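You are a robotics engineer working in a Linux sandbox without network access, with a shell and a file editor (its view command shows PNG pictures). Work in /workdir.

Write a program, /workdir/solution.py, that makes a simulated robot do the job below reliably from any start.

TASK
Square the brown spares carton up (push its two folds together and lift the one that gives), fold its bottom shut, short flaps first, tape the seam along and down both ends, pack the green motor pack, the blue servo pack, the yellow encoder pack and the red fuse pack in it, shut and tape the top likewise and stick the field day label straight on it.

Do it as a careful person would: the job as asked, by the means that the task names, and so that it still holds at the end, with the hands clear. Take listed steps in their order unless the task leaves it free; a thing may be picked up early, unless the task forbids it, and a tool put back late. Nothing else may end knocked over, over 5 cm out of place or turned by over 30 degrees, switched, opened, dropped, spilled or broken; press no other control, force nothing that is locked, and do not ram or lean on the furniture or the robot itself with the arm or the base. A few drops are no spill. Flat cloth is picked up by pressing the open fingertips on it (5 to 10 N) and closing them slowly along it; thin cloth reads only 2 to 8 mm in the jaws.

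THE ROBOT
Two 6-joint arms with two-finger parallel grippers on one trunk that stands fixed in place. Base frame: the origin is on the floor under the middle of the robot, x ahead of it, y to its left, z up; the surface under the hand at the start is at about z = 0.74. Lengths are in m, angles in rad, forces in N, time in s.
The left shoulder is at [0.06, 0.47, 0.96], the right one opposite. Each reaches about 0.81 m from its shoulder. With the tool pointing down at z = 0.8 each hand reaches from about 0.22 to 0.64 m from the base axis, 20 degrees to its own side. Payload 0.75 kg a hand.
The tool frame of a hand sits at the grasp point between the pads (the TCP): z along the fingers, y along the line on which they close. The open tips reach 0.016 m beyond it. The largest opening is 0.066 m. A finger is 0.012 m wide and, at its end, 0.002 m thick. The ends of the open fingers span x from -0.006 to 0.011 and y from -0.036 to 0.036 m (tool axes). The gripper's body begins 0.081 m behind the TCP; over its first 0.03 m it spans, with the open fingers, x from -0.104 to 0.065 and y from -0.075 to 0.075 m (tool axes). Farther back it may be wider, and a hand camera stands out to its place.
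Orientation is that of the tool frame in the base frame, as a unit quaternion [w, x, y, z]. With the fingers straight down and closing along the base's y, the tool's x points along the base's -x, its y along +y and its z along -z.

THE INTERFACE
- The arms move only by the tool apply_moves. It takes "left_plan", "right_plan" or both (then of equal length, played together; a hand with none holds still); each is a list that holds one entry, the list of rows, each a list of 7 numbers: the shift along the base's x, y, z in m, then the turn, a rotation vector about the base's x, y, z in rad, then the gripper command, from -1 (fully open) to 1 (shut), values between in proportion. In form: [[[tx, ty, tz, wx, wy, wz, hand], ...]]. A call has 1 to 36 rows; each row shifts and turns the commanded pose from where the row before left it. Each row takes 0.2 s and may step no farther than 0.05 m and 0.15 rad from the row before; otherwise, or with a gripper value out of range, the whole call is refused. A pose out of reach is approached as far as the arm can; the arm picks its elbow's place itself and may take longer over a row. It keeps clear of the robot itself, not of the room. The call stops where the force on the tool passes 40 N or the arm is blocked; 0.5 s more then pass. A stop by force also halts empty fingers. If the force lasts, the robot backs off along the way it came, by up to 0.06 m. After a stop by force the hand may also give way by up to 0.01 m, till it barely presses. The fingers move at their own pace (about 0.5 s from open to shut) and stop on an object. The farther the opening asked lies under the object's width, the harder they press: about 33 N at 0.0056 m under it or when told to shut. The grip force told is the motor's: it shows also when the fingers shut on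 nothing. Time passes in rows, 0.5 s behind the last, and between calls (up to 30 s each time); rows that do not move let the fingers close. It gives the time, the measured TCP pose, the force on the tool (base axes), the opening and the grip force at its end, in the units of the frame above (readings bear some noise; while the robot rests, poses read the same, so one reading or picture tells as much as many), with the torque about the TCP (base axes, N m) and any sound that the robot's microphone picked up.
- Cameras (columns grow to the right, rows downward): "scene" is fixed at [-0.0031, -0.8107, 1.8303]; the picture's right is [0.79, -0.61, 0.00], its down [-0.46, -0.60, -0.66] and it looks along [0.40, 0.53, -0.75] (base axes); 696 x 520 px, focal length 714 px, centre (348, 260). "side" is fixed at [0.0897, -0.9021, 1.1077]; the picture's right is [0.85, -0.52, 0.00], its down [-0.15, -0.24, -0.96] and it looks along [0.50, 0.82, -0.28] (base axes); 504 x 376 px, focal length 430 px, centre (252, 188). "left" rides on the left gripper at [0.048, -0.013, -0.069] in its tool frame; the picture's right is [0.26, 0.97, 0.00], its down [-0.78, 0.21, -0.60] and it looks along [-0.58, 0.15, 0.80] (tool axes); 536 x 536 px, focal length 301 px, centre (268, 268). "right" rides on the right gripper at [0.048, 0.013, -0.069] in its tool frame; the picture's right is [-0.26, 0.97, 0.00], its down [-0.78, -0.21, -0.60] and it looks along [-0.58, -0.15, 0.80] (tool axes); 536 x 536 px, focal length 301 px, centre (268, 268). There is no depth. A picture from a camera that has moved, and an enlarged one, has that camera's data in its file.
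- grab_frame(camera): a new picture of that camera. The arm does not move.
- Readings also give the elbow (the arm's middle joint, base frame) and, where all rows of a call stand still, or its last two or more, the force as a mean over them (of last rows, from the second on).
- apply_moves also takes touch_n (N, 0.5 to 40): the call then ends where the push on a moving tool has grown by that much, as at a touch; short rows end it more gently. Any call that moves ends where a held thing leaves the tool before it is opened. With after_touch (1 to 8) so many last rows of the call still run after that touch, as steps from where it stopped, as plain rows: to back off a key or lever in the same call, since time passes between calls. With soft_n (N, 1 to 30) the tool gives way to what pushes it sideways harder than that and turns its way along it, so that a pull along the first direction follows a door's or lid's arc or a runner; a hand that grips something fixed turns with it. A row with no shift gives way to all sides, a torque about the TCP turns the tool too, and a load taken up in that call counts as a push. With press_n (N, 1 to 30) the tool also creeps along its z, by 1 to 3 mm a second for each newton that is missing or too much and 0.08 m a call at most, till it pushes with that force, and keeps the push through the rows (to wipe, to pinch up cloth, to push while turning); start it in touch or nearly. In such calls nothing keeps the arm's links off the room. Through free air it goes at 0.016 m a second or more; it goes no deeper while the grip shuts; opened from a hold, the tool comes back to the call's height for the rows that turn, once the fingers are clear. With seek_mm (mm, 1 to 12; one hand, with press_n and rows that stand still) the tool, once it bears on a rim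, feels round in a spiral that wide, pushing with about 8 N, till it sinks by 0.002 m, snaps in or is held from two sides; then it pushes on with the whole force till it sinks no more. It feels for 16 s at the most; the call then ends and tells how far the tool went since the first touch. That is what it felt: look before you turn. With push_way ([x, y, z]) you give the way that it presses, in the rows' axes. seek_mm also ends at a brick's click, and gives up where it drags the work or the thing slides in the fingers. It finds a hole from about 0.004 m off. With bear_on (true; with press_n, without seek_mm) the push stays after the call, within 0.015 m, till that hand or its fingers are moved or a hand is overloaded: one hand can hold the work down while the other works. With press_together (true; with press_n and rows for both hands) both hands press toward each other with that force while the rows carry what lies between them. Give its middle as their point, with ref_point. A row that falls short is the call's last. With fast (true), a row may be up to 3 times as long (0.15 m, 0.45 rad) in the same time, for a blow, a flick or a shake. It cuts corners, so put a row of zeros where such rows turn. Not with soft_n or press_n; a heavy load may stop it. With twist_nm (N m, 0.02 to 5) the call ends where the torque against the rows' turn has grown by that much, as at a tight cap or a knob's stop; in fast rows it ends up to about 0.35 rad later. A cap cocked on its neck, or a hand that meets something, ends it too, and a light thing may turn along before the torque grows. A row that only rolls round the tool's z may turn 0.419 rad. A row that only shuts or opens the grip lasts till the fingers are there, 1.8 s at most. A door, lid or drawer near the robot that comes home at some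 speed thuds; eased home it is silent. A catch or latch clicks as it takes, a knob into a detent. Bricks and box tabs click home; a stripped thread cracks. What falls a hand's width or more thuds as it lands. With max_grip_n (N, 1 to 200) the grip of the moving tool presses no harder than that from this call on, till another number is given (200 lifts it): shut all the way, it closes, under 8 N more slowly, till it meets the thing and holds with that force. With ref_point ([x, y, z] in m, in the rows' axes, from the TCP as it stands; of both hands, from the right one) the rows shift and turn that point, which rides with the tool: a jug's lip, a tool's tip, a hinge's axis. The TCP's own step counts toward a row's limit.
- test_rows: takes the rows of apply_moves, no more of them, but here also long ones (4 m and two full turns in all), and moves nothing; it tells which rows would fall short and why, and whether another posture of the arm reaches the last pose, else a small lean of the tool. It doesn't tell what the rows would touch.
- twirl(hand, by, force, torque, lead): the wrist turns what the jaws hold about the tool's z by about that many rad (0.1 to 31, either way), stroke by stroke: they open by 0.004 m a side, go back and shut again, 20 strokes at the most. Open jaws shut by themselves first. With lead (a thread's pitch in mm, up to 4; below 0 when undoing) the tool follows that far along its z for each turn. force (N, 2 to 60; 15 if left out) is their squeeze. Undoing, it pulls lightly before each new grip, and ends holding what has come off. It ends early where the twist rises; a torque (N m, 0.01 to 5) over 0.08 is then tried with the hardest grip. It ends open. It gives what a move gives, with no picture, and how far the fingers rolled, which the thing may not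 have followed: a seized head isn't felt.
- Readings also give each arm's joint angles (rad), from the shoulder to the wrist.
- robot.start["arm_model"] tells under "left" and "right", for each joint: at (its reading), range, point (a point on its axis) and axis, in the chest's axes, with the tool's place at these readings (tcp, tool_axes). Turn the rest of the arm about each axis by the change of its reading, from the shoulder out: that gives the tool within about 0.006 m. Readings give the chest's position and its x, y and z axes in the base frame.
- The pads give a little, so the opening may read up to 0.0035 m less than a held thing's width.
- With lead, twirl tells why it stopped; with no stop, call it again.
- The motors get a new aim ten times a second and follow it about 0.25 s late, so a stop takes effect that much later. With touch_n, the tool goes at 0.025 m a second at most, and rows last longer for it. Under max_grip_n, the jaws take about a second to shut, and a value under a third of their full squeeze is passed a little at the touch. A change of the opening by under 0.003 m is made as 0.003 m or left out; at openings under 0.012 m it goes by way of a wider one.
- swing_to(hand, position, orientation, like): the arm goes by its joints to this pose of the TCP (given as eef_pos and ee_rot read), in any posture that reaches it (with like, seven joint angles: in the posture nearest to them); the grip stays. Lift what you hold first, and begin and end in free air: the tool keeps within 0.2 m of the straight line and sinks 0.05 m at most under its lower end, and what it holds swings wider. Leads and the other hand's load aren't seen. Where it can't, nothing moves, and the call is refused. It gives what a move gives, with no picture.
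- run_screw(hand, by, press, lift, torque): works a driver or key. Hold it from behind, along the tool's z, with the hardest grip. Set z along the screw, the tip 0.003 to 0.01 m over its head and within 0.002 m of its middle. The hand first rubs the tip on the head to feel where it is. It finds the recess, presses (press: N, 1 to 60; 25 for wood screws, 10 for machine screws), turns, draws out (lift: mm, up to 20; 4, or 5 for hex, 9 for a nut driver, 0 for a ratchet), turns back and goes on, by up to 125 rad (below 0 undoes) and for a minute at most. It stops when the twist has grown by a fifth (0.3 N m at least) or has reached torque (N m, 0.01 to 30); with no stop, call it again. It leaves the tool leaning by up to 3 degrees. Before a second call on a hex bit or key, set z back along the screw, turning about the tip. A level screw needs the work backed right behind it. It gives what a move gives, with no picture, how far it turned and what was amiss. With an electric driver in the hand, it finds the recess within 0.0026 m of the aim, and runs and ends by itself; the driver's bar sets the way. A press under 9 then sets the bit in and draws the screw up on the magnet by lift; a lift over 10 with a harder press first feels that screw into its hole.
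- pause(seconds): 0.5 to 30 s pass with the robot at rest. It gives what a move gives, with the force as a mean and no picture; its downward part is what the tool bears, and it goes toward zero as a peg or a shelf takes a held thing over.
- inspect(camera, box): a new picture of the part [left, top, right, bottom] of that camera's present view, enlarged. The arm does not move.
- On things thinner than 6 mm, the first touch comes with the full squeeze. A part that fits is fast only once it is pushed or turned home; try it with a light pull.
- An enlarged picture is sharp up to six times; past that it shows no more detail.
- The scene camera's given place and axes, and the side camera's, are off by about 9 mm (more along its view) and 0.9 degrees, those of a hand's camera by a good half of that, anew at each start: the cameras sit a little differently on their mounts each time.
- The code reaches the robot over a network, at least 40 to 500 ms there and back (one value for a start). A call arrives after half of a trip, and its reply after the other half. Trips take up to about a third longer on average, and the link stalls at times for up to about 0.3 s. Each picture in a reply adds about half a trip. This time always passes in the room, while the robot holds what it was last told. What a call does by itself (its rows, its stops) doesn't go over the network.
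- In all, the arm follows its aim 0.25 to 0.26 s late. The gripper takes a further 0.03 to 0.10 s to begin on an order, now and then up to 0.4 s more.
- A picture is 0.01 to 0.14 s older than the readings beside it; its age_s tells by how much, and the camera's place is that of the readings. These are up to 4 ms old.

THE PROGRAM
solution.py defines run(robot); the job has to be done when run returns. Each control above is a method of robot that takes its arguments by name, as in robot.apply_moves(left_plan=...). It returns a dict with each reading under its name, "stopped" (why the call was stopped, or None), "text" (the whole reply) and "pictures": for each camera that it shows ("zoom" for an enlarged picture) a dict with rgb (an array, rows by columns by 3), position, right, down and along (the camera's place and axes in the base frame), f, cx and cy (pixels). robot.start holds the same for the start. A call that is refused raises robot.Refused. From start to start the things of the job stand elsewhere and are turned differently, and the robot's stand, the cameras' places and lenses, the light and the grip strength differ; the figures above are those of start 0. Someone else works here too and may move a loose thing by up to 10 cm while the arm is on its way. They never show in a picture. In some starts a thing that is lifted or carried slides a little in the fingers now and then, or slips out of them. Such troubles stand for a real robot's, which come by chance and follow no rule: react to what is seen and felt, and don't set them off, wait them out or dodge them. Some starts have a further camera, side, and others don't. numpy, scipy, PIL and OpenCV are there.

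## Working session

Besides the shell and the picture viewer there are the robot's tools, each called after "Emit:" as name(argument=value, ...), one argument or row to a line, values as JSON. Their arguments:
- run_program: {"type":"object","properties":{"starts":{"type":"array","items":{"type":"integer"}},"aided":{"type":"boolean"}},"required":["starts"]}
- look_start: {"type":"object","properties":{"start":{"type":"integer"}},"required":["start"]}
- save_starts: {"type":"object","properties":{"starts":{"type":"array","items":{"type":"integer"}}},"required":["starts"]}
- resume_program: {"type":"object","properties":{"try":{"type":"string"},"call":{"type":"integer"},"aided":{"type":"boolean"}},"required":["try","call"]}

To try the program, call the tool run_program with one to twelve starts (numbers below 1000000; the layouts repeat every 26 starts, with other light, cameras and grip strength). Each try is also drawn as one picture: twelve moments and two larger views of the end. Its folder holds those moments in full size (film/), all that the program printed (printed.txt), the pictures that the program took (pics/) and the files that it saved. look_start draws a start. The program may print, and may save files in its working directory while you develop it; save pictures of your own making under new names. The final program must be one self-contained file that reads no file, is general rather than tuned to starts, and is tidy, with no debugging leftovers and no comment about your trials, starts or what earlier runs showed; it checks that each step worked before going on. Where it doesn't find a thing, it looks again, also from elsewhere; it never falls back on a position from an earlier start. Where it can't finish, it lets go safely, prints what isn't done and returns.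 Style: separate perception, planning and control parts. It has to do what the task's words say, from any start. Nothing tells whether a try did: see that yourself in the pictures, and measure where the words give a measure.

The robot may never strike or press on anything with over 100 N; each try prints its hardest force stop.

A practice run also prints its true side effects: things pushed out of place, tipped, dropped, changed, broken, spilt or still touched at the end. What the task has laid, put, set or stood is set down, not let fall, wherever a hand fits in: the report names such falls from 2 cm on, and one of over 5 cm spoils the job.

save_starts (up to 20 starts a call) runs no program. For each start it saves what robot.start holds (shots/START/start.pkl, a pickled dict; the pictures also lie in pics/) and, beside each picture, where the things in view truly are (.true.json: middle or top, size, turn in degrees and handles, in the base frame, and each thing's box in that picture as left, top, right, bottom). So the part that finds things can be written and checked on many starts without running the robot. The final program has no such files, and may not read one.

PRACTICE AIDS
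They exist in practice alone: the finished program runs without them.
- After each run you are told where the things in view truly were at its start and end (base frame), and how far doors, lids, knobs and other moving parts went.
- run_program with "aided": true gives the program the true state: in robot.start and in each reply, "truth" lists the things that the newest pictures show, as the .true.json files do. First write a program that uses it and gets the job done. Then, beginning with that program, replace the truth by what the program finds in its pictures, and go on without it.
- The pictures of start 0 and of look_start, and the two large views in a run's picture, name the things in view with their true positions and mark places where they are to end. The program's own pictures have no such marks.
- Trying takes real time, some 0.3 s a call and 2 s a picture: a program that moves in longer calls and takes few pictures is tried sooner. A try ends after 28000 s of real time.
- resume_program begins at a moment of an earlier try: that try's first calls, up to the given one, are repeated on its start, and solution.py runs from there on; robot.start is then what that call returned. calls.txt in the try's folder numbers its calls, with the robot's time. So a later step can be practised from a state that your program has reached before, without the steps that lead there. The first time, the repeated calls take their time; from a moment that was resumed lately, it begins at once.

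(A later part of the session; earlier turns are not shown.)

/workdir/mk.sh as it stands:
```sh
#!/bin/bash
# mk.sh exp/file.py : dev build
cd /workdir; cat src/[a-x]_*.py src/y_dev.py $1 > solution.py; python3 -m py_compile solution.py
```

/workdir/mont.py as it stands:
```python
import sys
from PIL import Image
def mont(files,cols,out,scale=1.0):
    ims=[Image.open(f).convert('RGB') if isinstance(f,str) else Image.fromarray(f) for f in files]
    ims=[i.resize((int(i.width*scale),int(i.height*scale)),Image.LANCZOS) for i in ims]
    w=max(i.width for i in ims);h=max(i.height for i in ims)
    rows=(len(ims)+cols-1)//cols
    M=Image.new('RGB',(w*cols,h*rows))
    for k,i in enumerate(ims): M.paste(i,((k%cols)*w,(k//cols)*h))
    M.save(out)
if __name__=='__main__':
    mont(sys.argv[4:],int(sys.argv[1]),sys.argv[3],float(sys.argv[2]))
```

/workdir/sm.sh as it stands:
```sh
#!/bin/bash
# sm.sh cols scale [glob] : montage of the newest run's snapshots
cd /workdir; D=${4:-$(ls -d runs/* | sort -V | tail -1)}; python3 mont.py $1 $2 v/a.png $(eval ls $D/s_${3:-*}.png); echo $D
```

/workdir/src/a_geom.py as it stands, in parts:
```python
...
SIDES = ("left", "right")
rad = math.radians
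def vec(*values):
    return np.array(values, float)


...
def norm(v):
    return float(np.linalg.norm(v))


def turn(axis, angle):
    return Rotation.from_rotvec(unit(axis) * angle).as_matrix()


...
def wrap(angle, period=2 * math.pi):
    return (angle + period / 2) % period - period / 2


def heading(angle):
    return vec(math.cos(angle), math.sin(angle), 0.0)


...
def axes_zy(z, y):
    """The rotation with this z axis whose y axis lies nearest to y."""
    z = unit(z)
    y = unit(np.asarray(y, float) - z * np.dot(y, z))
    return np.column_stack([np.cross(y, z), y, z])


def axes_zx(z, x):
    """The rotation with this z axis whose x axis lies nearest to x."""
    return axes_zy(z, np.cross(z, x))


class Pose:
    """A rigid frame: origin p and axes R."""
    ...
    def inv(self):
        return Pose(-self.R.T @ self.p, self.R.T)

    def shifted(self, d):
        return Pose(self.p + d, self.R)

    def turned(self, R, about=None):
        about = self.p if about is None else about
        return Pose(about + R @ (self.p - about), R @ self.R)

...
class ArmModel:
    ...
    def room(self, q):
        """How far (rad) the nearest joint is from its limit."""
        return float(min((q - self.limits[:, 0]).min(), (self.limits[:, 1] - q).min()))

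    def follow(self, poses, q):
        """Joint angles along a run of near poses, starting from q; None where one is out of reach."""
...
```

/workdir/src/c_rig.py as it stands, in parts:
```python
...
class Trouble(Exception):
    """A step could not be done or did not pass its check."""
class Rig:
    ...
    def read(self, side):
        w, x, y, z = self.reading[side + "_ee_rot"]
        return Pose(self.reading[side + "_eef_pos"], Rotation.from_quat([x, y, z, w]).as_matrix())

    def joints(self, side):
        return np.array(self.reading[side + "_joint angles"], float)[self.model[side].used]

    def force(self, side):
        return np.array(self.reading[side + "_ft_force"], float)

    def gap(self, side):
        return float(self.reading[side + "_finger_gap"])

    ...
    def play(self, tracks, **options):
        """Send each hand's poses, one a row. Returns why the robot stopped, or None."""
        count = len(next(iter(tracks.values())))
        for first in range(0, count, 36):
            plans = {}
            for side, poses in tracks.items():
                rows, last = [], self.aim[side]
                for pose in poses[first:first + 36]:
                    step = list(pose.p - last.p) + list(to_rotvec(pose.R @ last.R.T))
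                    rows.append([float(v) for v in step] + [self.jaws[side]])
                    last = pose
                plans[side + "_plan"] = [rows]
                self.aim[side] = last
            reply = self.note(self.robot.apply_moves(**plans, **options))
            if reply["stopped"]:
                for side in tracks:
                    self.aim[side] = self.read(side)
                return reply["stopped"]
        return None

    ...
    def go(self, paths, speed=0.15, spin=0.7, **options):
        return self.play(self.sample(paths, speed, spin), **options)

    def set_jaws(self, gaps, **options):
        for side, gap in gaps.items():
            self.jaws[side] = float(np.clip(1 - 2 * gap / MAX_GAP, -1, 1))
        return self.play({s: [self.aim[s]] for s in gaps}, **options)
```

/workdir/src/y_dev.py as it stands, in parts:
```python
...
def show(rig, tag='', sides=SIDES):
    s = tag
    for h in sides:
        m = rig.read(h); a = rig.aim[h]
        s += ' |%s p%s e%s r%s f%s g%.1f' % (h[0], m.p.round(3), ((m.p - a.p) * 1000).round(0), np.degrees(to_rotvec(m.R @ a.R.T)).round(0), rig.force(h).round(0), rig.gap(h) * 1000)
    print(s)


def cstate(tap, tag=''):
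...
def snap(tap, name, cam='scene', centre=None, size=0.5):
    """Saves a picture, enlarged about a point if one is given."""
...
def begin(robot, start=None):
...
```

View /workdir/v/a.png

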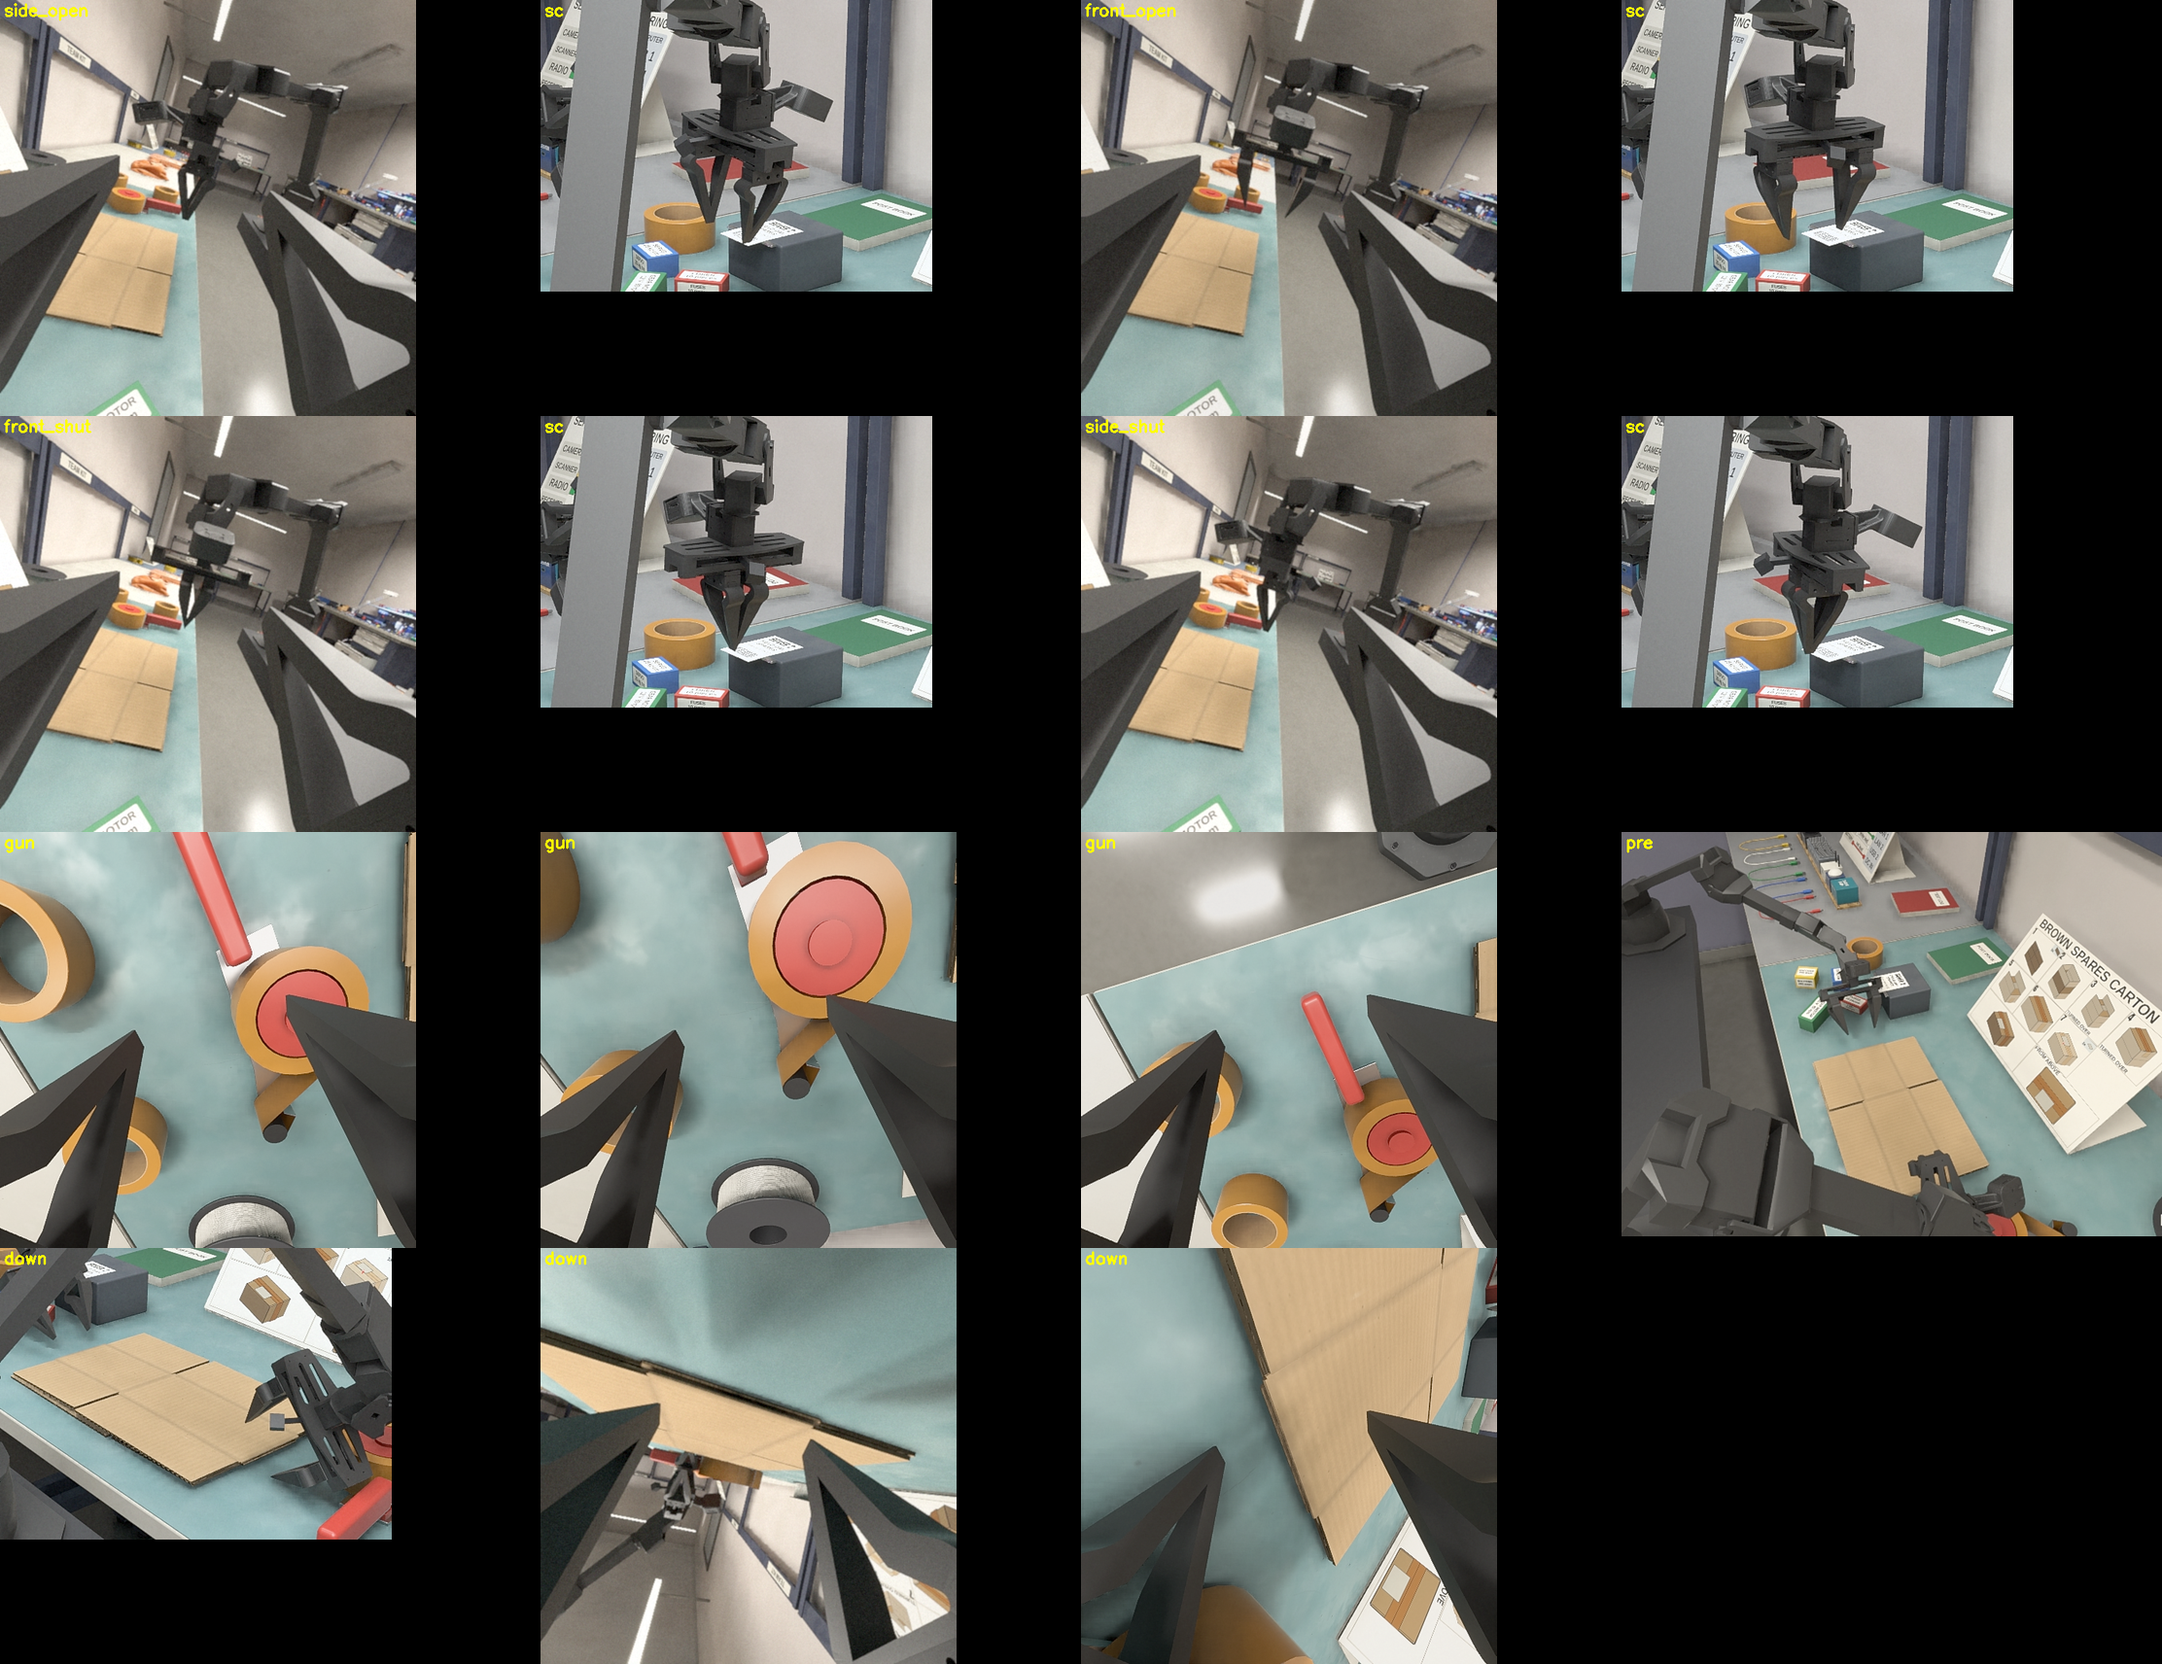

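```bash
cd /workdir; python3 - <<'E'
s=open('src/c_rig.py').read()
s=s.replace('''        count = len(next(iter(tracks.values())))
''','''        count = len(next(iter(tracks.values())))
        for side, poses in tracks.items():
            track = self.model[side].follow(poses, self.joints(side))
            if track is None or min(self.model[side].room(q) for q in track) < 0:
                raise Trouble("a move of the %s arm is out of reach" % side)
''')
s+='''
    def settle(self, goals, tolerance=0.002, tries=3):
        """Bring the measured poses onto the goals, by aiming beyond them as far as the arms trail."""
        for _ in range(tries):
            misses = {s: self.read(s).gap(g) for s, g in goals.items()}
            if all(d < tolerance and a < rad(1.0) for d, a in misses.values()):
                return
            paths = {}
            for s, goal in goals.items():
                now, aim = self.read(s), self.aim[s]
                paths[s] = Pose(aim.p + goal.p - now.p, goal.R @ now.R.T @ aim.R)
            self.go(paths)
'''
open('src/c_rig.py','w').write(s)
E
cat > exp/e2.py <<'E'
def at(R,tip,p): return Pose(np.array(p)-R@tip,R)
def body(tap):
    T=tap.truth['carton inside']; y=rad(T['yaw']); R=turn(Z,y)
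    return Pose(vec(T['top'][0],T['top'][1],0.74)+R@vec(0,0.045,0),R)
def run(robot):
    tap,rig=begin(robot)
    DOWN=axes_zy(-Z,Y); tip=vec(0.0025,0,0.016)
    def press(local,dz,shift,tw,tag):
        B=body(tap); p=B(local); R=axes_zy(-Z,-B.R[:,0])
        rig.go({'right':at(R,tip,(p[0],p[1],0.79))})
        rig.go({'right':at(R,tip,(p[0],p[1],0.752))},speed=0.05);show(rig,tag,['right'])
        rig.go({'right':at(R,tip,(p[0],p[1],0.752-dz))},speed=0.05);show(rig,tag,['right'])
        a=rig.aim['right']
        if norm(shift): rig.go({'right':a.shifted(shift)},speed=0.05);show(rig,'  drag',['right']); cstate(tap)
        if tw: rig.go({'right':rig.aim['right'].turned(turn(Z,rad(tw)))},spin=0.3);show(rig,'  twist',['right']); cstate(tap)
        rig.go({'right':rig.aim['right'].shifted(Z*0.05)})
    press((0.0,0,0),0.015,vec(-0.09,-0.0,0),15,'mid')
    press((-0.06,-0.10,0),0.015,vec(0,0,0),-15,'corner')
    press((0.10,0,0),0.015,vec(0,0,0),15,'hinge')
    press((0.17,0,0),0.015,vec(0,0,0),-15,'right')
    B=body(tap); print(B.p,np.degrees(B.yaw), tap.n)
    e=B.R[:,0]
    RL=axes_zx(e-Z*1.1,Z)
    RR=axes_zy(-e-Z*1.3,Z); tipR=vec(0.0025,-0.034,0.016)
    rig.go({'left':at(RL,tip,B((-0.125,0,0.1))),'right':at(RR,tipR,B((0.275,0,0.1)))}); show(rig)
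    g={'left':at(RL,tip,B((-0.125,0,0.02))),'right':at(RR,tipR,B((0.275,0,0.02)))}
    rig.go(g); rig.settle(g); show(rig)
    rig.go({s:rig.aim[s].shifted(-Z*0.024) for s in SIDES},speed=0.04); show(rig); print(B.inv()(rig.read('left')(tip)),B.inv()(rig.read('right')(tipR)))
    snap(tap,'down','side',B((0.1,0,0.04)),0.5)
    rig.go({'left':rig.aim['left'].shifted(e*0.015),'right':rig.aim['right'].shifted(-e*0.03)},speed=0.03); show(rig); cstate(tap)
    print(B.inv()(rig.read('left')(tip)),B.inv()(rig.read('right')(tipR)),tap.n)
    snap(tap,'push','side',B((0.1,0,0.04)),0.5)
    a0=rig.aim['right']
    for th in (10,20,35,50,70,90,105):
        t=rad(th); r=0.143
        rig.go({'right':a0.shifted(e*r*(math.cos(t)-1)+Z*r*math.sin(t))},speed=0.05); show(rig,str(th)); cstate(tap)
        if th in (20,50,90,105): snap(tap,'th%d'%th,'side',B((0.1,0,0.07)),0.5)
    print(tap.n)
    rig.go({'right':rig.aim['right'].shifted(e*0.08+Z*0.03)},speed=0.05); cstate(tap)
    tap.pause(seconds=3); cstate(tap)
    snap(tap,'end','side',B((0.1,0,0.07)),0.5);snap(tap,'end')
E
./mk.sh exp/e2.py
```

```text
(no output)
```

Emit:
run_program(
  starts=[25],
  aided=true,
)

```text
start 25: the program ran to its end; ended at 58 s after 45 calls; force stops 1, the hardest at 43 N; side effects: none; picture: runs/007_start25/film.png
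truly, at the start (base frame, m): green motor pack middle [0.439, 0.077, 0.76], turned -136.0 degrees; brown spares carton inside top [0.475, -0.175, 0.818], turned -90.0 degrees; blue servo pack middle [0.533, 0.196, 0.757], turned -100.0 degrees; yellow encoder pack middle [0.448, 0.231, 0.759], turned -25.0 degrees; red fuse pack middle [0.541, 0.092, 0.752], turned -51.0 degrees; field day label middle [0.625, 0.07, 0.815], turned -90.0 degrees; brown spares carton left bottom flap middle [0.435, -0.14, 0.748], turned to 0.0 degrees (shut 90.0, open 0.0); brown spares carton front bottom flap middle [0.431, -0.175, 0.742], turned to 0.0 degrees (shut 90.0, open 0.0); brown spares carton left wall middle [0.52, -0.14, 0.748], turned to 2.0 degrees (shut 90.0, open 0.0); brown spares carton back bottom flap middle [0.431, -0.325, 0.751], turned to 0.0 degrees (shut 90.0, open 0.0); brown spares carton right bottom flap middle [0.435, -0.36, 0.744], turned to -0.0 degrees (shut 90.0, open 0.0); brown spares carton back wall middle [0.52, -0.325, 0.751], turned to 178.0 degrees (shut 90.0, open 0.0); brown spares carton left top flap middle [0.605, -0.14, 0.748], turned to 0.0 degrees (shut 90.0, open 0.0); brown spares carton front top flap middle [0.609, -0.175, 0.742], turned to 0.0 degrees (shut 90.0, open 0.0); brown spares carton right wall middle [0.52, -0.36, 0.744], turned to 2.0 degrees (shut 90.0, open 0.0)
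truly, at the end (base frame, m): green motor pack middle [0.444, 0.07, 0.76], turned -135.0 degrees; brown spares carton inside top [0.4, -0.169, 0.819], turned -88.0 degrees; blue servo pack middle [0.533, 0.196, 0.757], turned -100.0 degrees; yellow encoder pack middle [0.448, 0.231, 0.759], turned -25.0 degrees; red fuse pack middle [0.541, 0.092, 0.752], turned -51.0 degrees; field day label middle [0.625, 0.07, 0.815], turned -90.0 degrees; brown spares carton left wall middle [0.443, -0.133, 0.748], turned to 2.0 degrees (shut 90.0, open 0.0); brown spares carton left top flap middle [0.528, -0.13, 0.748], turned to 0.0 degrees (shut 90.0, open 0.0); brown spares carton left bottom flap middle [0.358, -0.136, 0.748], turned to 0.3 degrees (shut 90.0, open 0.0); brown spares carton front top flap middle [0.533, -0.165, 0.742], turned to 0.0 degrees (shut 90.0, open 0.0); brown spares carton front bottom flap middle [0.355, -0.171, 0.742], turned to -0.0 degrees (shut 90.0, open 0.0); brown spares carton back wall middle [0.449, -0.318, 0.751], turned to 178.0 degrees (shut 90.0, open 0.0); brown spares carton right wall middle [0.45, -0.353, 0.744], turned to 2.0 degrees (shut 90.0, open 0.0); brown spares carton back top flap middle [0.538, -0.315, 0.751], turned to 0.0 degrees (shut 90.0, open 0.0); brown spares carton back bottom flap middle [0.36, -0.321, 0.751], turned to 0.0 degrees (shut 90.0, open 0.0); brown spares carton right top flap middle [0.535, -0.35, 0.744], turned to -0.0 degrees (shut 90.0, open 0.0)
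truly, parts that move: brown spares carton left bottom flap turns from 90 (shut) to 0 (open) degrees: 0 at the start, 0 to 0.6 on the way, 0.3 at the end; brown spares carton front bottom flap turns from 90 (shut) to 0 (open) degrees: 0 at the start, -0.1 to 0.1 on the way, -0 at the end; brown spares carton left wall turns from 90 (shut) to 0 (open) degrees: 2 at the start, 2 to 2 on the way, 2 at the end; brown spares carton back bottom flap turns from 90 (shut) to 0 (open) degrees: 0 at the start, 0 to 0 on the way, 0 at the end; brown spares carton right bottom flap turns from 90 (shut) to 0 (open) degrees: -0 at the start, -0 to 0.1 on the way, 0 at the end; brown spares carton back wall turns from 90 (shut) to 0 (open) degrees: 178 at the start, 178 to 178 on the way, 178 at the end; brown spares carton left top flap turns from 90 (shut) to 0 (open) degrees: 0 at the start, 0 to 0 on the way, 0 at the end; brown spares carton front top flap turns from 90 (shut) to 0 (open) degrees: 0 at the start, 0 to 0 on the way, 0 at the end
|l p[ 0.442 -0.043  0.779] e[10. -5. 32.] r[-0. -1.  1.] f[-3.  2. 25.] g65.9 |r p[ 0.455 -0.435  0.792] e[-5.  1.  1.] r[ 1.  1. -0.] f[-2.  1.  0.] g65.9
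 |l p[ 0.445 -0.046  0.781] e[0. 0. 0.] r[0. 0. 0.] f[ 3. -4.  4.] g65.9 |r p[ 0.454 -0.435  0.776] e[0. 0. 0.] r[0. 0. 0.] f[ 1. -1. -2.] g65.9
[-0.1198  0.0047  0.031 ] [ 0.2736 -0.0026  0.0027]
 |l p[ 0.446 -0.057  0.784] e[1. 3. 3.] r[ 0. -0.  0.] f[-4.  4.  2.] g65.9 |r p[ 0.453 -0.408  0.776] e[-0. -3.  0.] r[-0.  0.  0.] f[ 4. -2. -3.] g65.9
 in [0.399, -0.171, 0.818] y-88.0 bb=0 bt=0 bw=178 ft=0 lb=0 lt=0 lw=2 rb=0 rt=0 rw=2
[-0.1081  0.0059  0.0339] [ 0.2467 -0.0028  0.0029] 29
10 |l p[ 0.446 -0.058  0.784] e[1. 3. 3.] r[ 0. -0.  0.] f[-4.  5.  2.] g65.9 |r p[ 0.454 -0.405  0.802] e[ 2. -2.  1.] r[-0. -0. -0.] f[ 2.  0. -2.] g65.9
 in [0.4, -0.169, 0.819] y-88.0 bb=0 bt=0 bw=178 ft=0 lb=0 lt=0 lw=2 rb=0 rt=0 rw=2
20 |l p[ 0.446 -0.058  0.784] e[1. 3. 3.] r[ 0. -0.  0.] f[-3.  4.  2.] g65.9 |r p[ 0.454 -0.398  0.825] e[ 2. -2.  0.] r[-0. -0. -0.] f[ 3. -0. -3.] g65.9
 in [0.4, -0.169, 0.819] y-88.0 bb=0 bt=0 bw=178 ft=0 lb=0 lt=0 lw=2 rb=0 rt=0 rw=2
35 |l p[ 0.446 -0.058  0.784] e[1. 3. 3.] r[ 0. -0. -0.] f[-3.  4.  1.] g65.9 |r p[ 0.452 -0.381  0.857] e[ 0. -2. -1.] r[-0.  0. -0.] f[ 2. -0. -2.] g65.9
 in [0.4, -0.169, 0.819] y-88.0 bt=0 bw=178 fb=0 ft=0 lb=0 lt=0 lw=2 rb=0 rt=0 rw=2
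50 |l p[ 0.446 -0.058  0.784] e[1. 3. 3.] r[ 0. -0. -0.] f[-2.  3.  2.] g65.9 |r p[ 0.45  -0.357  0.885] e[-1. -4. -1.] r[-0.  0. -0.] f[-1.  1. -2.] g65.9
 in [0.4, -0.169, 0.819] y-88.0 bt=0 bw=178 fb=0 ft=0 lb=0 lt=0 lw=2 rb=0 rt=0 rw=2
70 |l p[ 0.446 -0.058  0.784] e[1. 2. 3.] r[ 0. -0. -0.] f[-3.  3.  1.] g65.9 |r p[ 0.449 -0.313  0.908] e[-1. -2. -3.] r[-1.  1.  0.] f[ 0. -1. -2.] g65.9
 in [0.4, -0.169, 0.819] y-88.0 bb=0 bt=0 bw=178 fb=0 ft=0 lb=0 lt=0 lw=2 rt=0 rw=2
90 |l p[ 0.446 -0.058  0.784] e[1. 2. 3.] r[ 0. -0. -0.] f[-4.  2.  2.] g65.9 |r p[ 0.448 -0.266  0.916] e[-0. -4. -3.] r[-1.  1.  0.] f[ 0. -0. -1.] g65.9
 in [0.4, -0.169, 0.819] y-88.0 bb=0 bt=0 bw=178 fb=0 ft=0 lb=0 lt=0 lw=2 rt=0 rw=2
105 |l p[ 0.446 -0.058  0.784] e[1. 2. 3.] r[ 0. -0. -0.] f[-1.  2.  0.] g65.9 |r p[ 0.447 -0.23   0.919] e[ 1. -5.  5.] r[-1. -1.  0.] f[-3. -2. -0.] g65.9
 in [0.4, -0.169, 0.819] y-88.0 bb=0 bt=0 bw=178 fb=0 ft=0 lb=0 lt=0 lw=2 rt=0 rw=2
41
 in [0.4, -0.169, 0.819] y-88.0 bb=0 bt=0 bw=178 fb=0 ft=0 lb=0 lt=0 lw=2 rt=0 rw=2
 in [0.4, -0.169, 0.819] y-88.0 bb=0 bt=0 bw=178 fb=0 ft=0 lb=0 lt=0 lw=2 rt=0 rw=2
```

```bash
cd /workdir; ./sm.sh 4 0.7
```

```text
runs/007_start25
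```

View /workdir/v/a.png

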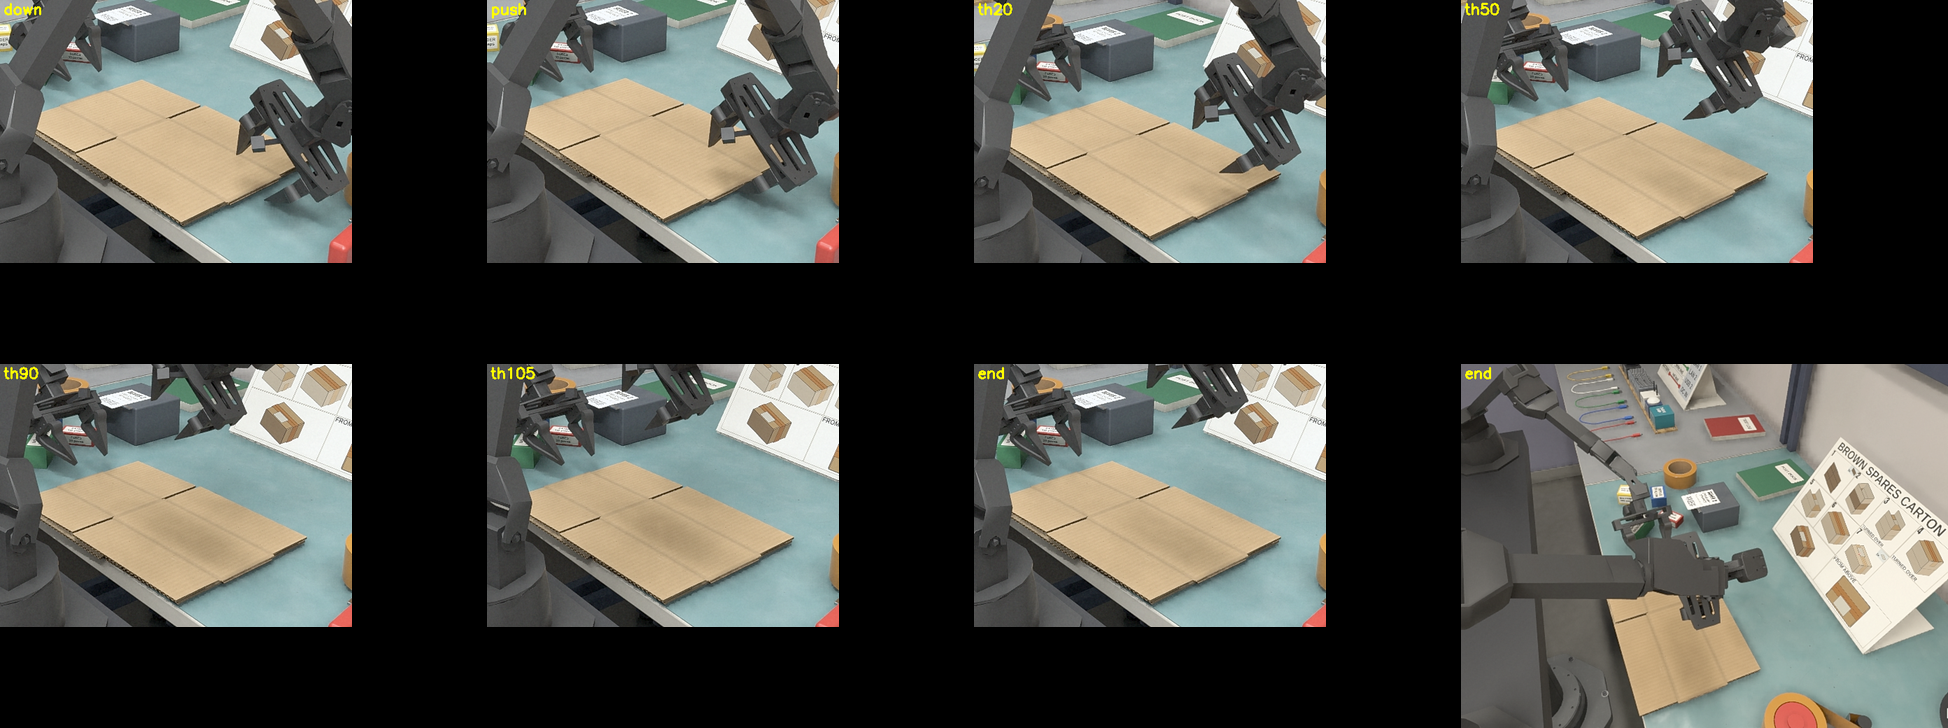

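```bash
cd /workdir; head -27 runs/007_start25/printed.txt | cut -c1-110; grep -n "stop=[^N]" runs/007_start25/log.txt | cut -c1-400
```

```text
mid |r p[ 0.521 -0.177  0.772] e[-2. -2.  4.] r[ 0.  0. -0.] f[0. 0. 1.] g65.9
mid |r p[ 0.523 -0.176  0.769] e[ 1. -1. 16.] r[ 1. -1. -0.] f[-5. -3. 17.] g65.9
  drag |r p[ 0.448 -0.18   0.77 ] e[15. -5. 17.] r[ 1. -2.  0.] f[ 9.  2. 14.] g65.7
 in [0.401, -0.179, 0.818] y-87.0 bb=0 bt=0 bw=178 fb=0 ft=0 lb=0 lt=0 lw=2 rt=0 rw=2
  twist |r p[ 0.44  -0.178  0.769] e[ 8. -3. 16.] r[ 1. -1. -1.] f[-2. -4. 20.] g65.9
 in [0.401, -0.179, 0.818] y-87.0 bb=0 bt=0 bw=178 fb=0 ft=0 lb=0 lt=0 lw=2 rb=0 rw=2
corner |r p[ 0.339 -0.127  0.774] e[-1. -2.  6.] r[ 0. -0.  0.] f[0. 0. 1.] g65.9
corner |r p[ 0.34  -0.126  0.766] e[-1. -1. 13.] r[ 1. -0.  0.] f[-3. -5. 22.] g65.9
  twist |r p[ 0.347 -0.128  0.767] e[ 7. -3. 14.] r[ 1. -1.  1.] f[ 1. -2. 16.] g65.9
 in [0.397, -0.18, 0.819] y-87.0 bb=0 bt=0 bw=178 fb=0 ft=0 lb=0 lt=0 lw=2 rb=0 rw=2
hinge |r p[ 0.446 -0.279  0.774] e[-1. -1.  5.] r[ 1. -0. -0.] f[-0.  0.  2.] g65.9
hinge |r p[ 0.448 -0.28   0.769] e[ 0. -1. 16.] r[ 1. -1. -1.] f[-8. -4. 26.] g65.9
  twist |r p[ 0.446 -0.278  0.769] e[-2.  1. 16.] r[ 1. -0. -3.] f[-13.  -4.  27.] g65.7
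 in [0.395, -0.184, 0.822] y-84.0 bb=0 bt=0 bw=178 fb=0 ft=0 lb=0 lw=2 rb=0 rt=0 rw=2
right |r p[ 0.456 -0.347  0.774] e[-1.  0.  5.] r[ 1. -0.  0.] f[1. 0. 1.] g65.9
right |r p[ 0.457 -0.347  0.766] e[ 0.  0. 13.] r[ 1. -0. -1.] f[-8. -3. 24.] g65.9
  twist |r p[ 0.464 -0.349  0.767] e[ 7. -2. 14.] r[ 1. -2.  1.] f[ 1. -2. 15.] g65.9
 in [0.395, -0.184, 0.822] y-85.0 bb=0 bt=0 bw=178 fb=0 ft=0 lt=0 lw=2 rb=0 rt=0 rw=2
[ 0.445  -0.1784  0.74  ] -88.0 21
 |l p[ 0.436 -0.038  0.849] e[-4.  3. -2.] r[ 2.  2. -1.] f[-4.  4.  1.] g65.9 |r p[ 0.453 -0.437  0.876] e[-4
 |l p[ 0.442 -0.043  0.779] e[10. -5. 32.] r[-0. -1.  1.] f[-3.  2. 25.] g65.9 |r p[ 0.455 -0.435  0.792] e[-5
 |l p[ 0.445 -0.046  0.781] e[0. 0. 0.] r[0. 0. 0.] f[ 3. -4.  4.] g65.9 |r p[ 0.454 -0.435  0.776] e[0. 0. 0.
[-0.1198  0.0047  0.031 ] [ 0.2736 -0.0026  0.0027]
 |l p[ 0.446 -0.057  0.784] e[1. 3. 3.] r[ 0. -0.  0.] f[-4.  4.  2.] g65.9 |r p[ 0.453 -0.408  0.776] e[-0. -
 in [0.399, -0.171, 0.818] y-88.0 bb=0 bt=0 bw=178 ft=0 lb=0 lt=0 lw=2 rb=0 rt=0 rw=2
[-0.1081  0.0059  0.0339] [ 0.2467 -0.0028  0.0029] 29
10 |l p[ 0.446 -0.058  0.784] e[1. 3. 3.] r[ 0. -0.  0.] f[-4.  5.  2.] g65.9 |r p[ 0.454 -0.405  0.802] e[ 2.
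27:27 apply_moves [('l', 3), ('r', 3)] {} t=40.0 stop=stopped in row 3 (left hand): the force on the tool passed its limit at 43 N (the readings are from after the stop); the commanded pose is now the measured one | l p[0.4448, -0.0457, 0.7809] f[2.6, -3.8, 4.1] m[0.88, 0.11, 0.08] g0.0659/0.1 | r p[0.4539, -0.4349, 0.7762] f[0.9, -0.7, -2.4] m[-0.06, -0.09, -0.09] g0.0659/0.0 || stops so far: 1, 
```

```bash
cd /workdir; cat >> src/y_dev.py <<'E'


def at(R,tip,p): return Pose(np.array(p)-R@np.array(tip,float),R)
def body(tap):
    T=tap.truth['carton inside']; y=rad(T['yaw']); R=turn(Z,y)
    return Pose(vec(T['top'][0],T['top'][1],0.74)+R@vec(0,0.045,0),R)
TIP=vec(0.0025,0,0.016)
def down(yaw): return axes_zy(-Z,heading(yaw))
def dev_move_pack(tap,rig,name,to,yaw,side='left'):
    t=tap.truth[name]; c=np.array(t['centre'])
    y=rad(90)+wrap(rad(t['yaw']),math.pi); R=down(y)
    rig.set_jaws({side:0.066})
    rig.go({side:[Pose(rig.aim[side].p*vec(1,1,0)+Z*max(0.88,rig.aim[side].p[2]),rig.aim[side].R),Pose((c[0],c[1],0.86),R)]})
    g={side:Pose((c[0],c[1],0.805),R)}; rig.go(g); rig.settle(g)
    rig.go({side:rig.aim[side].shifted(-Z*0.04)},speed=0.06)
    rig.set_jaws({side:0}); show(rig,name,[side])
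    a=rig.aim[side]; b=Pose((to[0],to[1],a.p[2]),down(rad(yaw)+rad(90)))
    rig.go({side:[a.shifted(Z*0.07),b.shifted(Z*0.07),b.shifted(Z*0.01)]}); rig.go({side:b.shifted(-Z*0.004)},speed=0.05)
    rig.set_jaws({side:0.066}); rig.go({side:b.shifted(Z*0.1)})
E
cat > exp/e3.py <<'E'
def run(robot):
    tap,rig=begin(robot); tip=TIP
    dev_move_pack(tap,rig,'green motor pack',(0.42,0.34),0)
    dev_move_pack(tap,rig,'red fuse pack',(0.52,0.28),0)
    B=body(tap); R=down(rad(90)); p=B((0,0,0))
    rig.go({'right':[at(R,tip,(p[0],p[1],0.80))]});rig.go({'right':[at(R,tip,(p[0],p[1],0.742))]},speed=0.05)
    rig.go({'right':rig.aim['right'].shifted(vec(-0.07,0.04,0))},speed=0.06); rig.go({'right':rig.aim['right'].shifted(Z*0.08)})
    B=body(tap); print(B.p,np.degrees(B.yaw), tap.n)
    e=B.R[:,0]
    RL=axes_zx(e-Z*1.1,Z)
    RR=axes_zy(-e-Z*1.3,Z); tipR=vec(0.0025,-0.034,0.016)
    rig.go({'left':at(RL,tip,B((-0.125,0,0.1))),'right':at(RR,tipR,B((0.275,0,0.1)))})
    g={'left':at(RL,tip,B((-0.125,0,0.02))),'right':at(RR,tipR,B((0.275,0,0.02)))}
    rig.go(g); rig.settle(g); show(rig)
    rig.go({s:rig.aim[s].shifted(-Z*0.021) for s in SIDES},speed=0.04); show(rig); print(B.inv()(rig.read('left')(tip)),B.inv()(rig.read('right')(tipR)))
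    snap(tap,'down','side',B((0.1,0,0.04)),0.5)
    rig.go({'left':rig.aim['left'].shifted(e*0.015),'right':rig.aim['right'].shifted(-e*0.03)},speed=0.03); show(rig); cstate(tap)
    print(B.inv()(rig.read('left')(tip)),B.inv()(rig.read('right')(tipR)),tap.n)
    snap(tap,'push','side',B((0.1,0,0.04)),0.5)
    a0=rig.aim['right']
    for th in (10,20,35,50,70,90,105):
        t=rad(th); r=0.143
        rig.go({'right':a0.shifted(e*r*(math.cos(t)-1)+Z*r*math.sin(t))},speed=0.05); print(th,rig.force('left'),rig.force('right'),end=''); cstate(tap)
        if th in (20,50,90,105): snap(tap,'th%d'%th,'side',B((0.1,0,0.07)),0.5)
    print(tap.n)
    rig.go({'right':rig.aim['right'].shifted(e*0.08+Z*0.03)},speed=0.05); cstate(tap)
    tap.pause(seconds=3); cstate(tap)
    snap(tap,'end','side',B((0.1,0,0.07)),0.5);snap(tap,'end')
E
./mk.sh exp/e3.py
```

```text
(no output)
```

Emit:
run_program(
  starts=[25],
  aided=true,
)

```text
start 25: the program crashed; ended at 20 s after 13 calls; force stops 0; side effects: none; picture: runs/008_start25/film.png
truly, at the start (base frame, m): green motor pack middle [0.439, 0.077, 0.76], turned -136.0 degrees; brown spares carton inside top [0.475, -0.175, 0.818], turned -90.0 degrees; blue servo pack middle [0.533, 0.196, 0.757], turned -100.0 degrees; yellow encoder pack middle [0.448, 0.231, 0.759], turned -25.0 degrees; red fuse pack middle [0.541, 0.092, 0.752], turned -51.0 degrees; field day label middle [0.625, 0.07, 0.815], turned -90.0 degrees; brown spares carton left bottom flap middle [0.435, -0.14, 0.748], turned to 0.0 degrees (shut 90.0, open 0.0); brown spares carton front bottom flap middle [0.431, -0.175, 0.742], turned to 0.0 degrees (shut 90.0, open 0.0); brown spares carton left wall middle [0.52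, -0.14, 0.748], turned to 2.0 degrees (shut 90.0, open 0.0); brown spares carton back bottom flap middle [0.431, -0.325, 0.751], turned to 0.0 degrees (shut 90.0, open 0.0); brown spares carton right bottom flap middle [0.435, -0.36, 0.744], turned to -0.0 degrees (shut 90.0, open 0.0); brown spares carton back wall middle [0.52, -0.325, 0.751], turned to 178.0 degrees (shut 90.0, open 0.0); brown spares carton left top flap middle [0.605, -0.14, 0.748], turned to 0.0 degrees (shut 90.0, open 0.0); brown spares carton front top flap middle [0.609, -0.175, 0.742], turned to 0.0 degrees (shut 90.0, open 0.0); brown spares carton right wall middle [0.52, -0.36, 0.744], turned to 2.0 degrees (shut 90.0, open 0.0)
truly, at the end (base frame, m): green motor pack middle [0.423, 0.342, 0.76], turned -176.0 degrees; brown spares carton inside top [0.475, -0.175, 0.818], turned -90.0 degrees; blue servo pack middle [0.533, 0.196, 0.757], turned -100.0 degrees; yellow encoder pack middle [0.448, 0.231, 0.759], turned -25.0 degrees; red fuse pack middle [0.541, 0.092, 0.752], turned -51.0 degrees; field day label middle [0.625, 0.07, 0.815], turned -90.0 degrees; parcel tape roll middle [0.63, 0.28, 0.764], turned 90.0 degrees; brown spares carton left bottom flap middle [0.435, -0.14, 0.748], turned to 0.0 degrees (shut 90.0, open 0.0); brown spares carton front bottom flap middle [0.431, -0.175, 0.742], turned to 0.0 degrees (shut 90.0, open 0.0); brown spares carton left wall middle [0.52, -0.14, 0.748], turned to 2.0 degrees (shut 90.0, open 0.0); brown spares carton back bottom flap middle [0.431, -0.325, 0.751], turned to 0.0 degrees (shut 90.0, open 0.0); label feeder middle [0.661, 0.07, 0.777], turned -90.0 degrees; brown spares carton right bottom flap middle [0.435,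 -0.36, 0.744], turned to -0.0 degrees (shut 90.0, open 0.0); brown spares carton back wall middle [0.52, -0.325, 0.751], turned to 178.0 degrees (shut 90.0, open 0.0); brown spares carton left top flap middle [0.605, -0.14, 0.748], turned to 0.0 degrees (shut 90.0, open 0.0); brown spares carton front top flap middle [0.609, -0.175, 0.742], turned to 0.0 degrees (shut 90.0, open 0.0)
truly, parts that move: brown spares carton left bottom flap turns from 90 (shut) to 0 (open) degrees: 0 at the start, 0 to 0 on the way, 0 at the end; brown spares carton front bottom flap turns from 90 (shut) to 0 (open) degrees: 0 at the start, 0 to 0 on the way, 0 at the end; brown spares carton left wall turns from 90 (shut) to 0 (open) degrees: 2 at the start, 2 to 2 on the way, 2 at the end; brown spares carton back bottom flap turns from 90 (shut) to 0 (open) degrees: 0 at the start, 0 to 0 on the way, 0 at the end; brown spares carton right bottom flap turns from 90 (shut) to 0 (open) degrees: -0 at the start, -0 to -0 on the way, -0 at the end; brown spares carton back wall turns from 90 (shut) to 0 (open) degrees: 178 at the start, 178 to 178 on the way, 178 at the end; brown spares carton left top flap turns from 90 (shut) to 0 (open) degrees: 0 at the start, 0 to 0 on the way, 0 at the end; brown spares carton front top flap turns from 90 (shut) to 0 (open) degrees: 0 at the start, 0 to 0 on the way, 0 at the end
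green motor pack |l p[0.442 0.073 0.777] e[-0.  3.  4.] r[2. 0. 0.] f[-1.  1.  6.] g42.2
Traceback (most recent call last):
  File "solution.py", line 375, in run
    dev_move_pack(tap,rig,'red fuse pack',(0.52,0.28),0)
    ~~~~~~~~~~~~~^^^^^^^^^^^^^^^^^^^^^^^^^^^^^^^^^^^^^^^
  File "solution.py", line 365, in dev_move_pack
    rig.go({side:[Pose(rig.aim[side].p*vec(1,1,0)+Z*max(0.88,rig.aim[side].p[2]),rig.aim[side].R),Pose((c[0],c[1],0.86),R)]})
    ~~~~~~^^^^^^^^^^^^^^^^^^^^^^^^^^^^^^^^^^^^^^^^^^^^^^^^^^^^^^^^^^^^^^^^^^^^^^^^^^^^^^^^^^^^^^^^^^^^^^^^^^^^^^^^^^^^^^^^^^^
  File "solution.py", line 250, in go
    return self.play(self.sample(paths, speed, spin), **options)
           ~~~~~~~~~^^^^^^^^^^^^^^^^^^^^^^^^^^^^^^^^^^^^^^^^^^^^
  File "solution.py", line 217, in play
    raise Trouble("a move of the %s arm is out of reach" % side)
<run_path>.Trouble: a move of the left arm is out of reach
```

```bash
cd /workdir; ./sm.sh 4 0.7
```

```text
runs/008_start25ls: cannot access 'runs/008_start25/s_*.png': No such file or directory
Traceback (most recent call last):
  File "/workdir/mont.py", line 12, in <module>
    mont(sys.argv[4:],int(sys.argv[1]),sys.argv[3],float(sys.argv[2]))
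    ~~~~^^^^^^^^^^^^^^^^^^^^^^^^^^^^^^^^^^^^^^^^^^^^^^^^^^^^^^^^^^^^^^
  File "/workdir/mont.py", line 6, in mont
    w=max(i.width for i in ims);h=max(i.height for i in ims)
ValueError: max() iterable argument is empty
```

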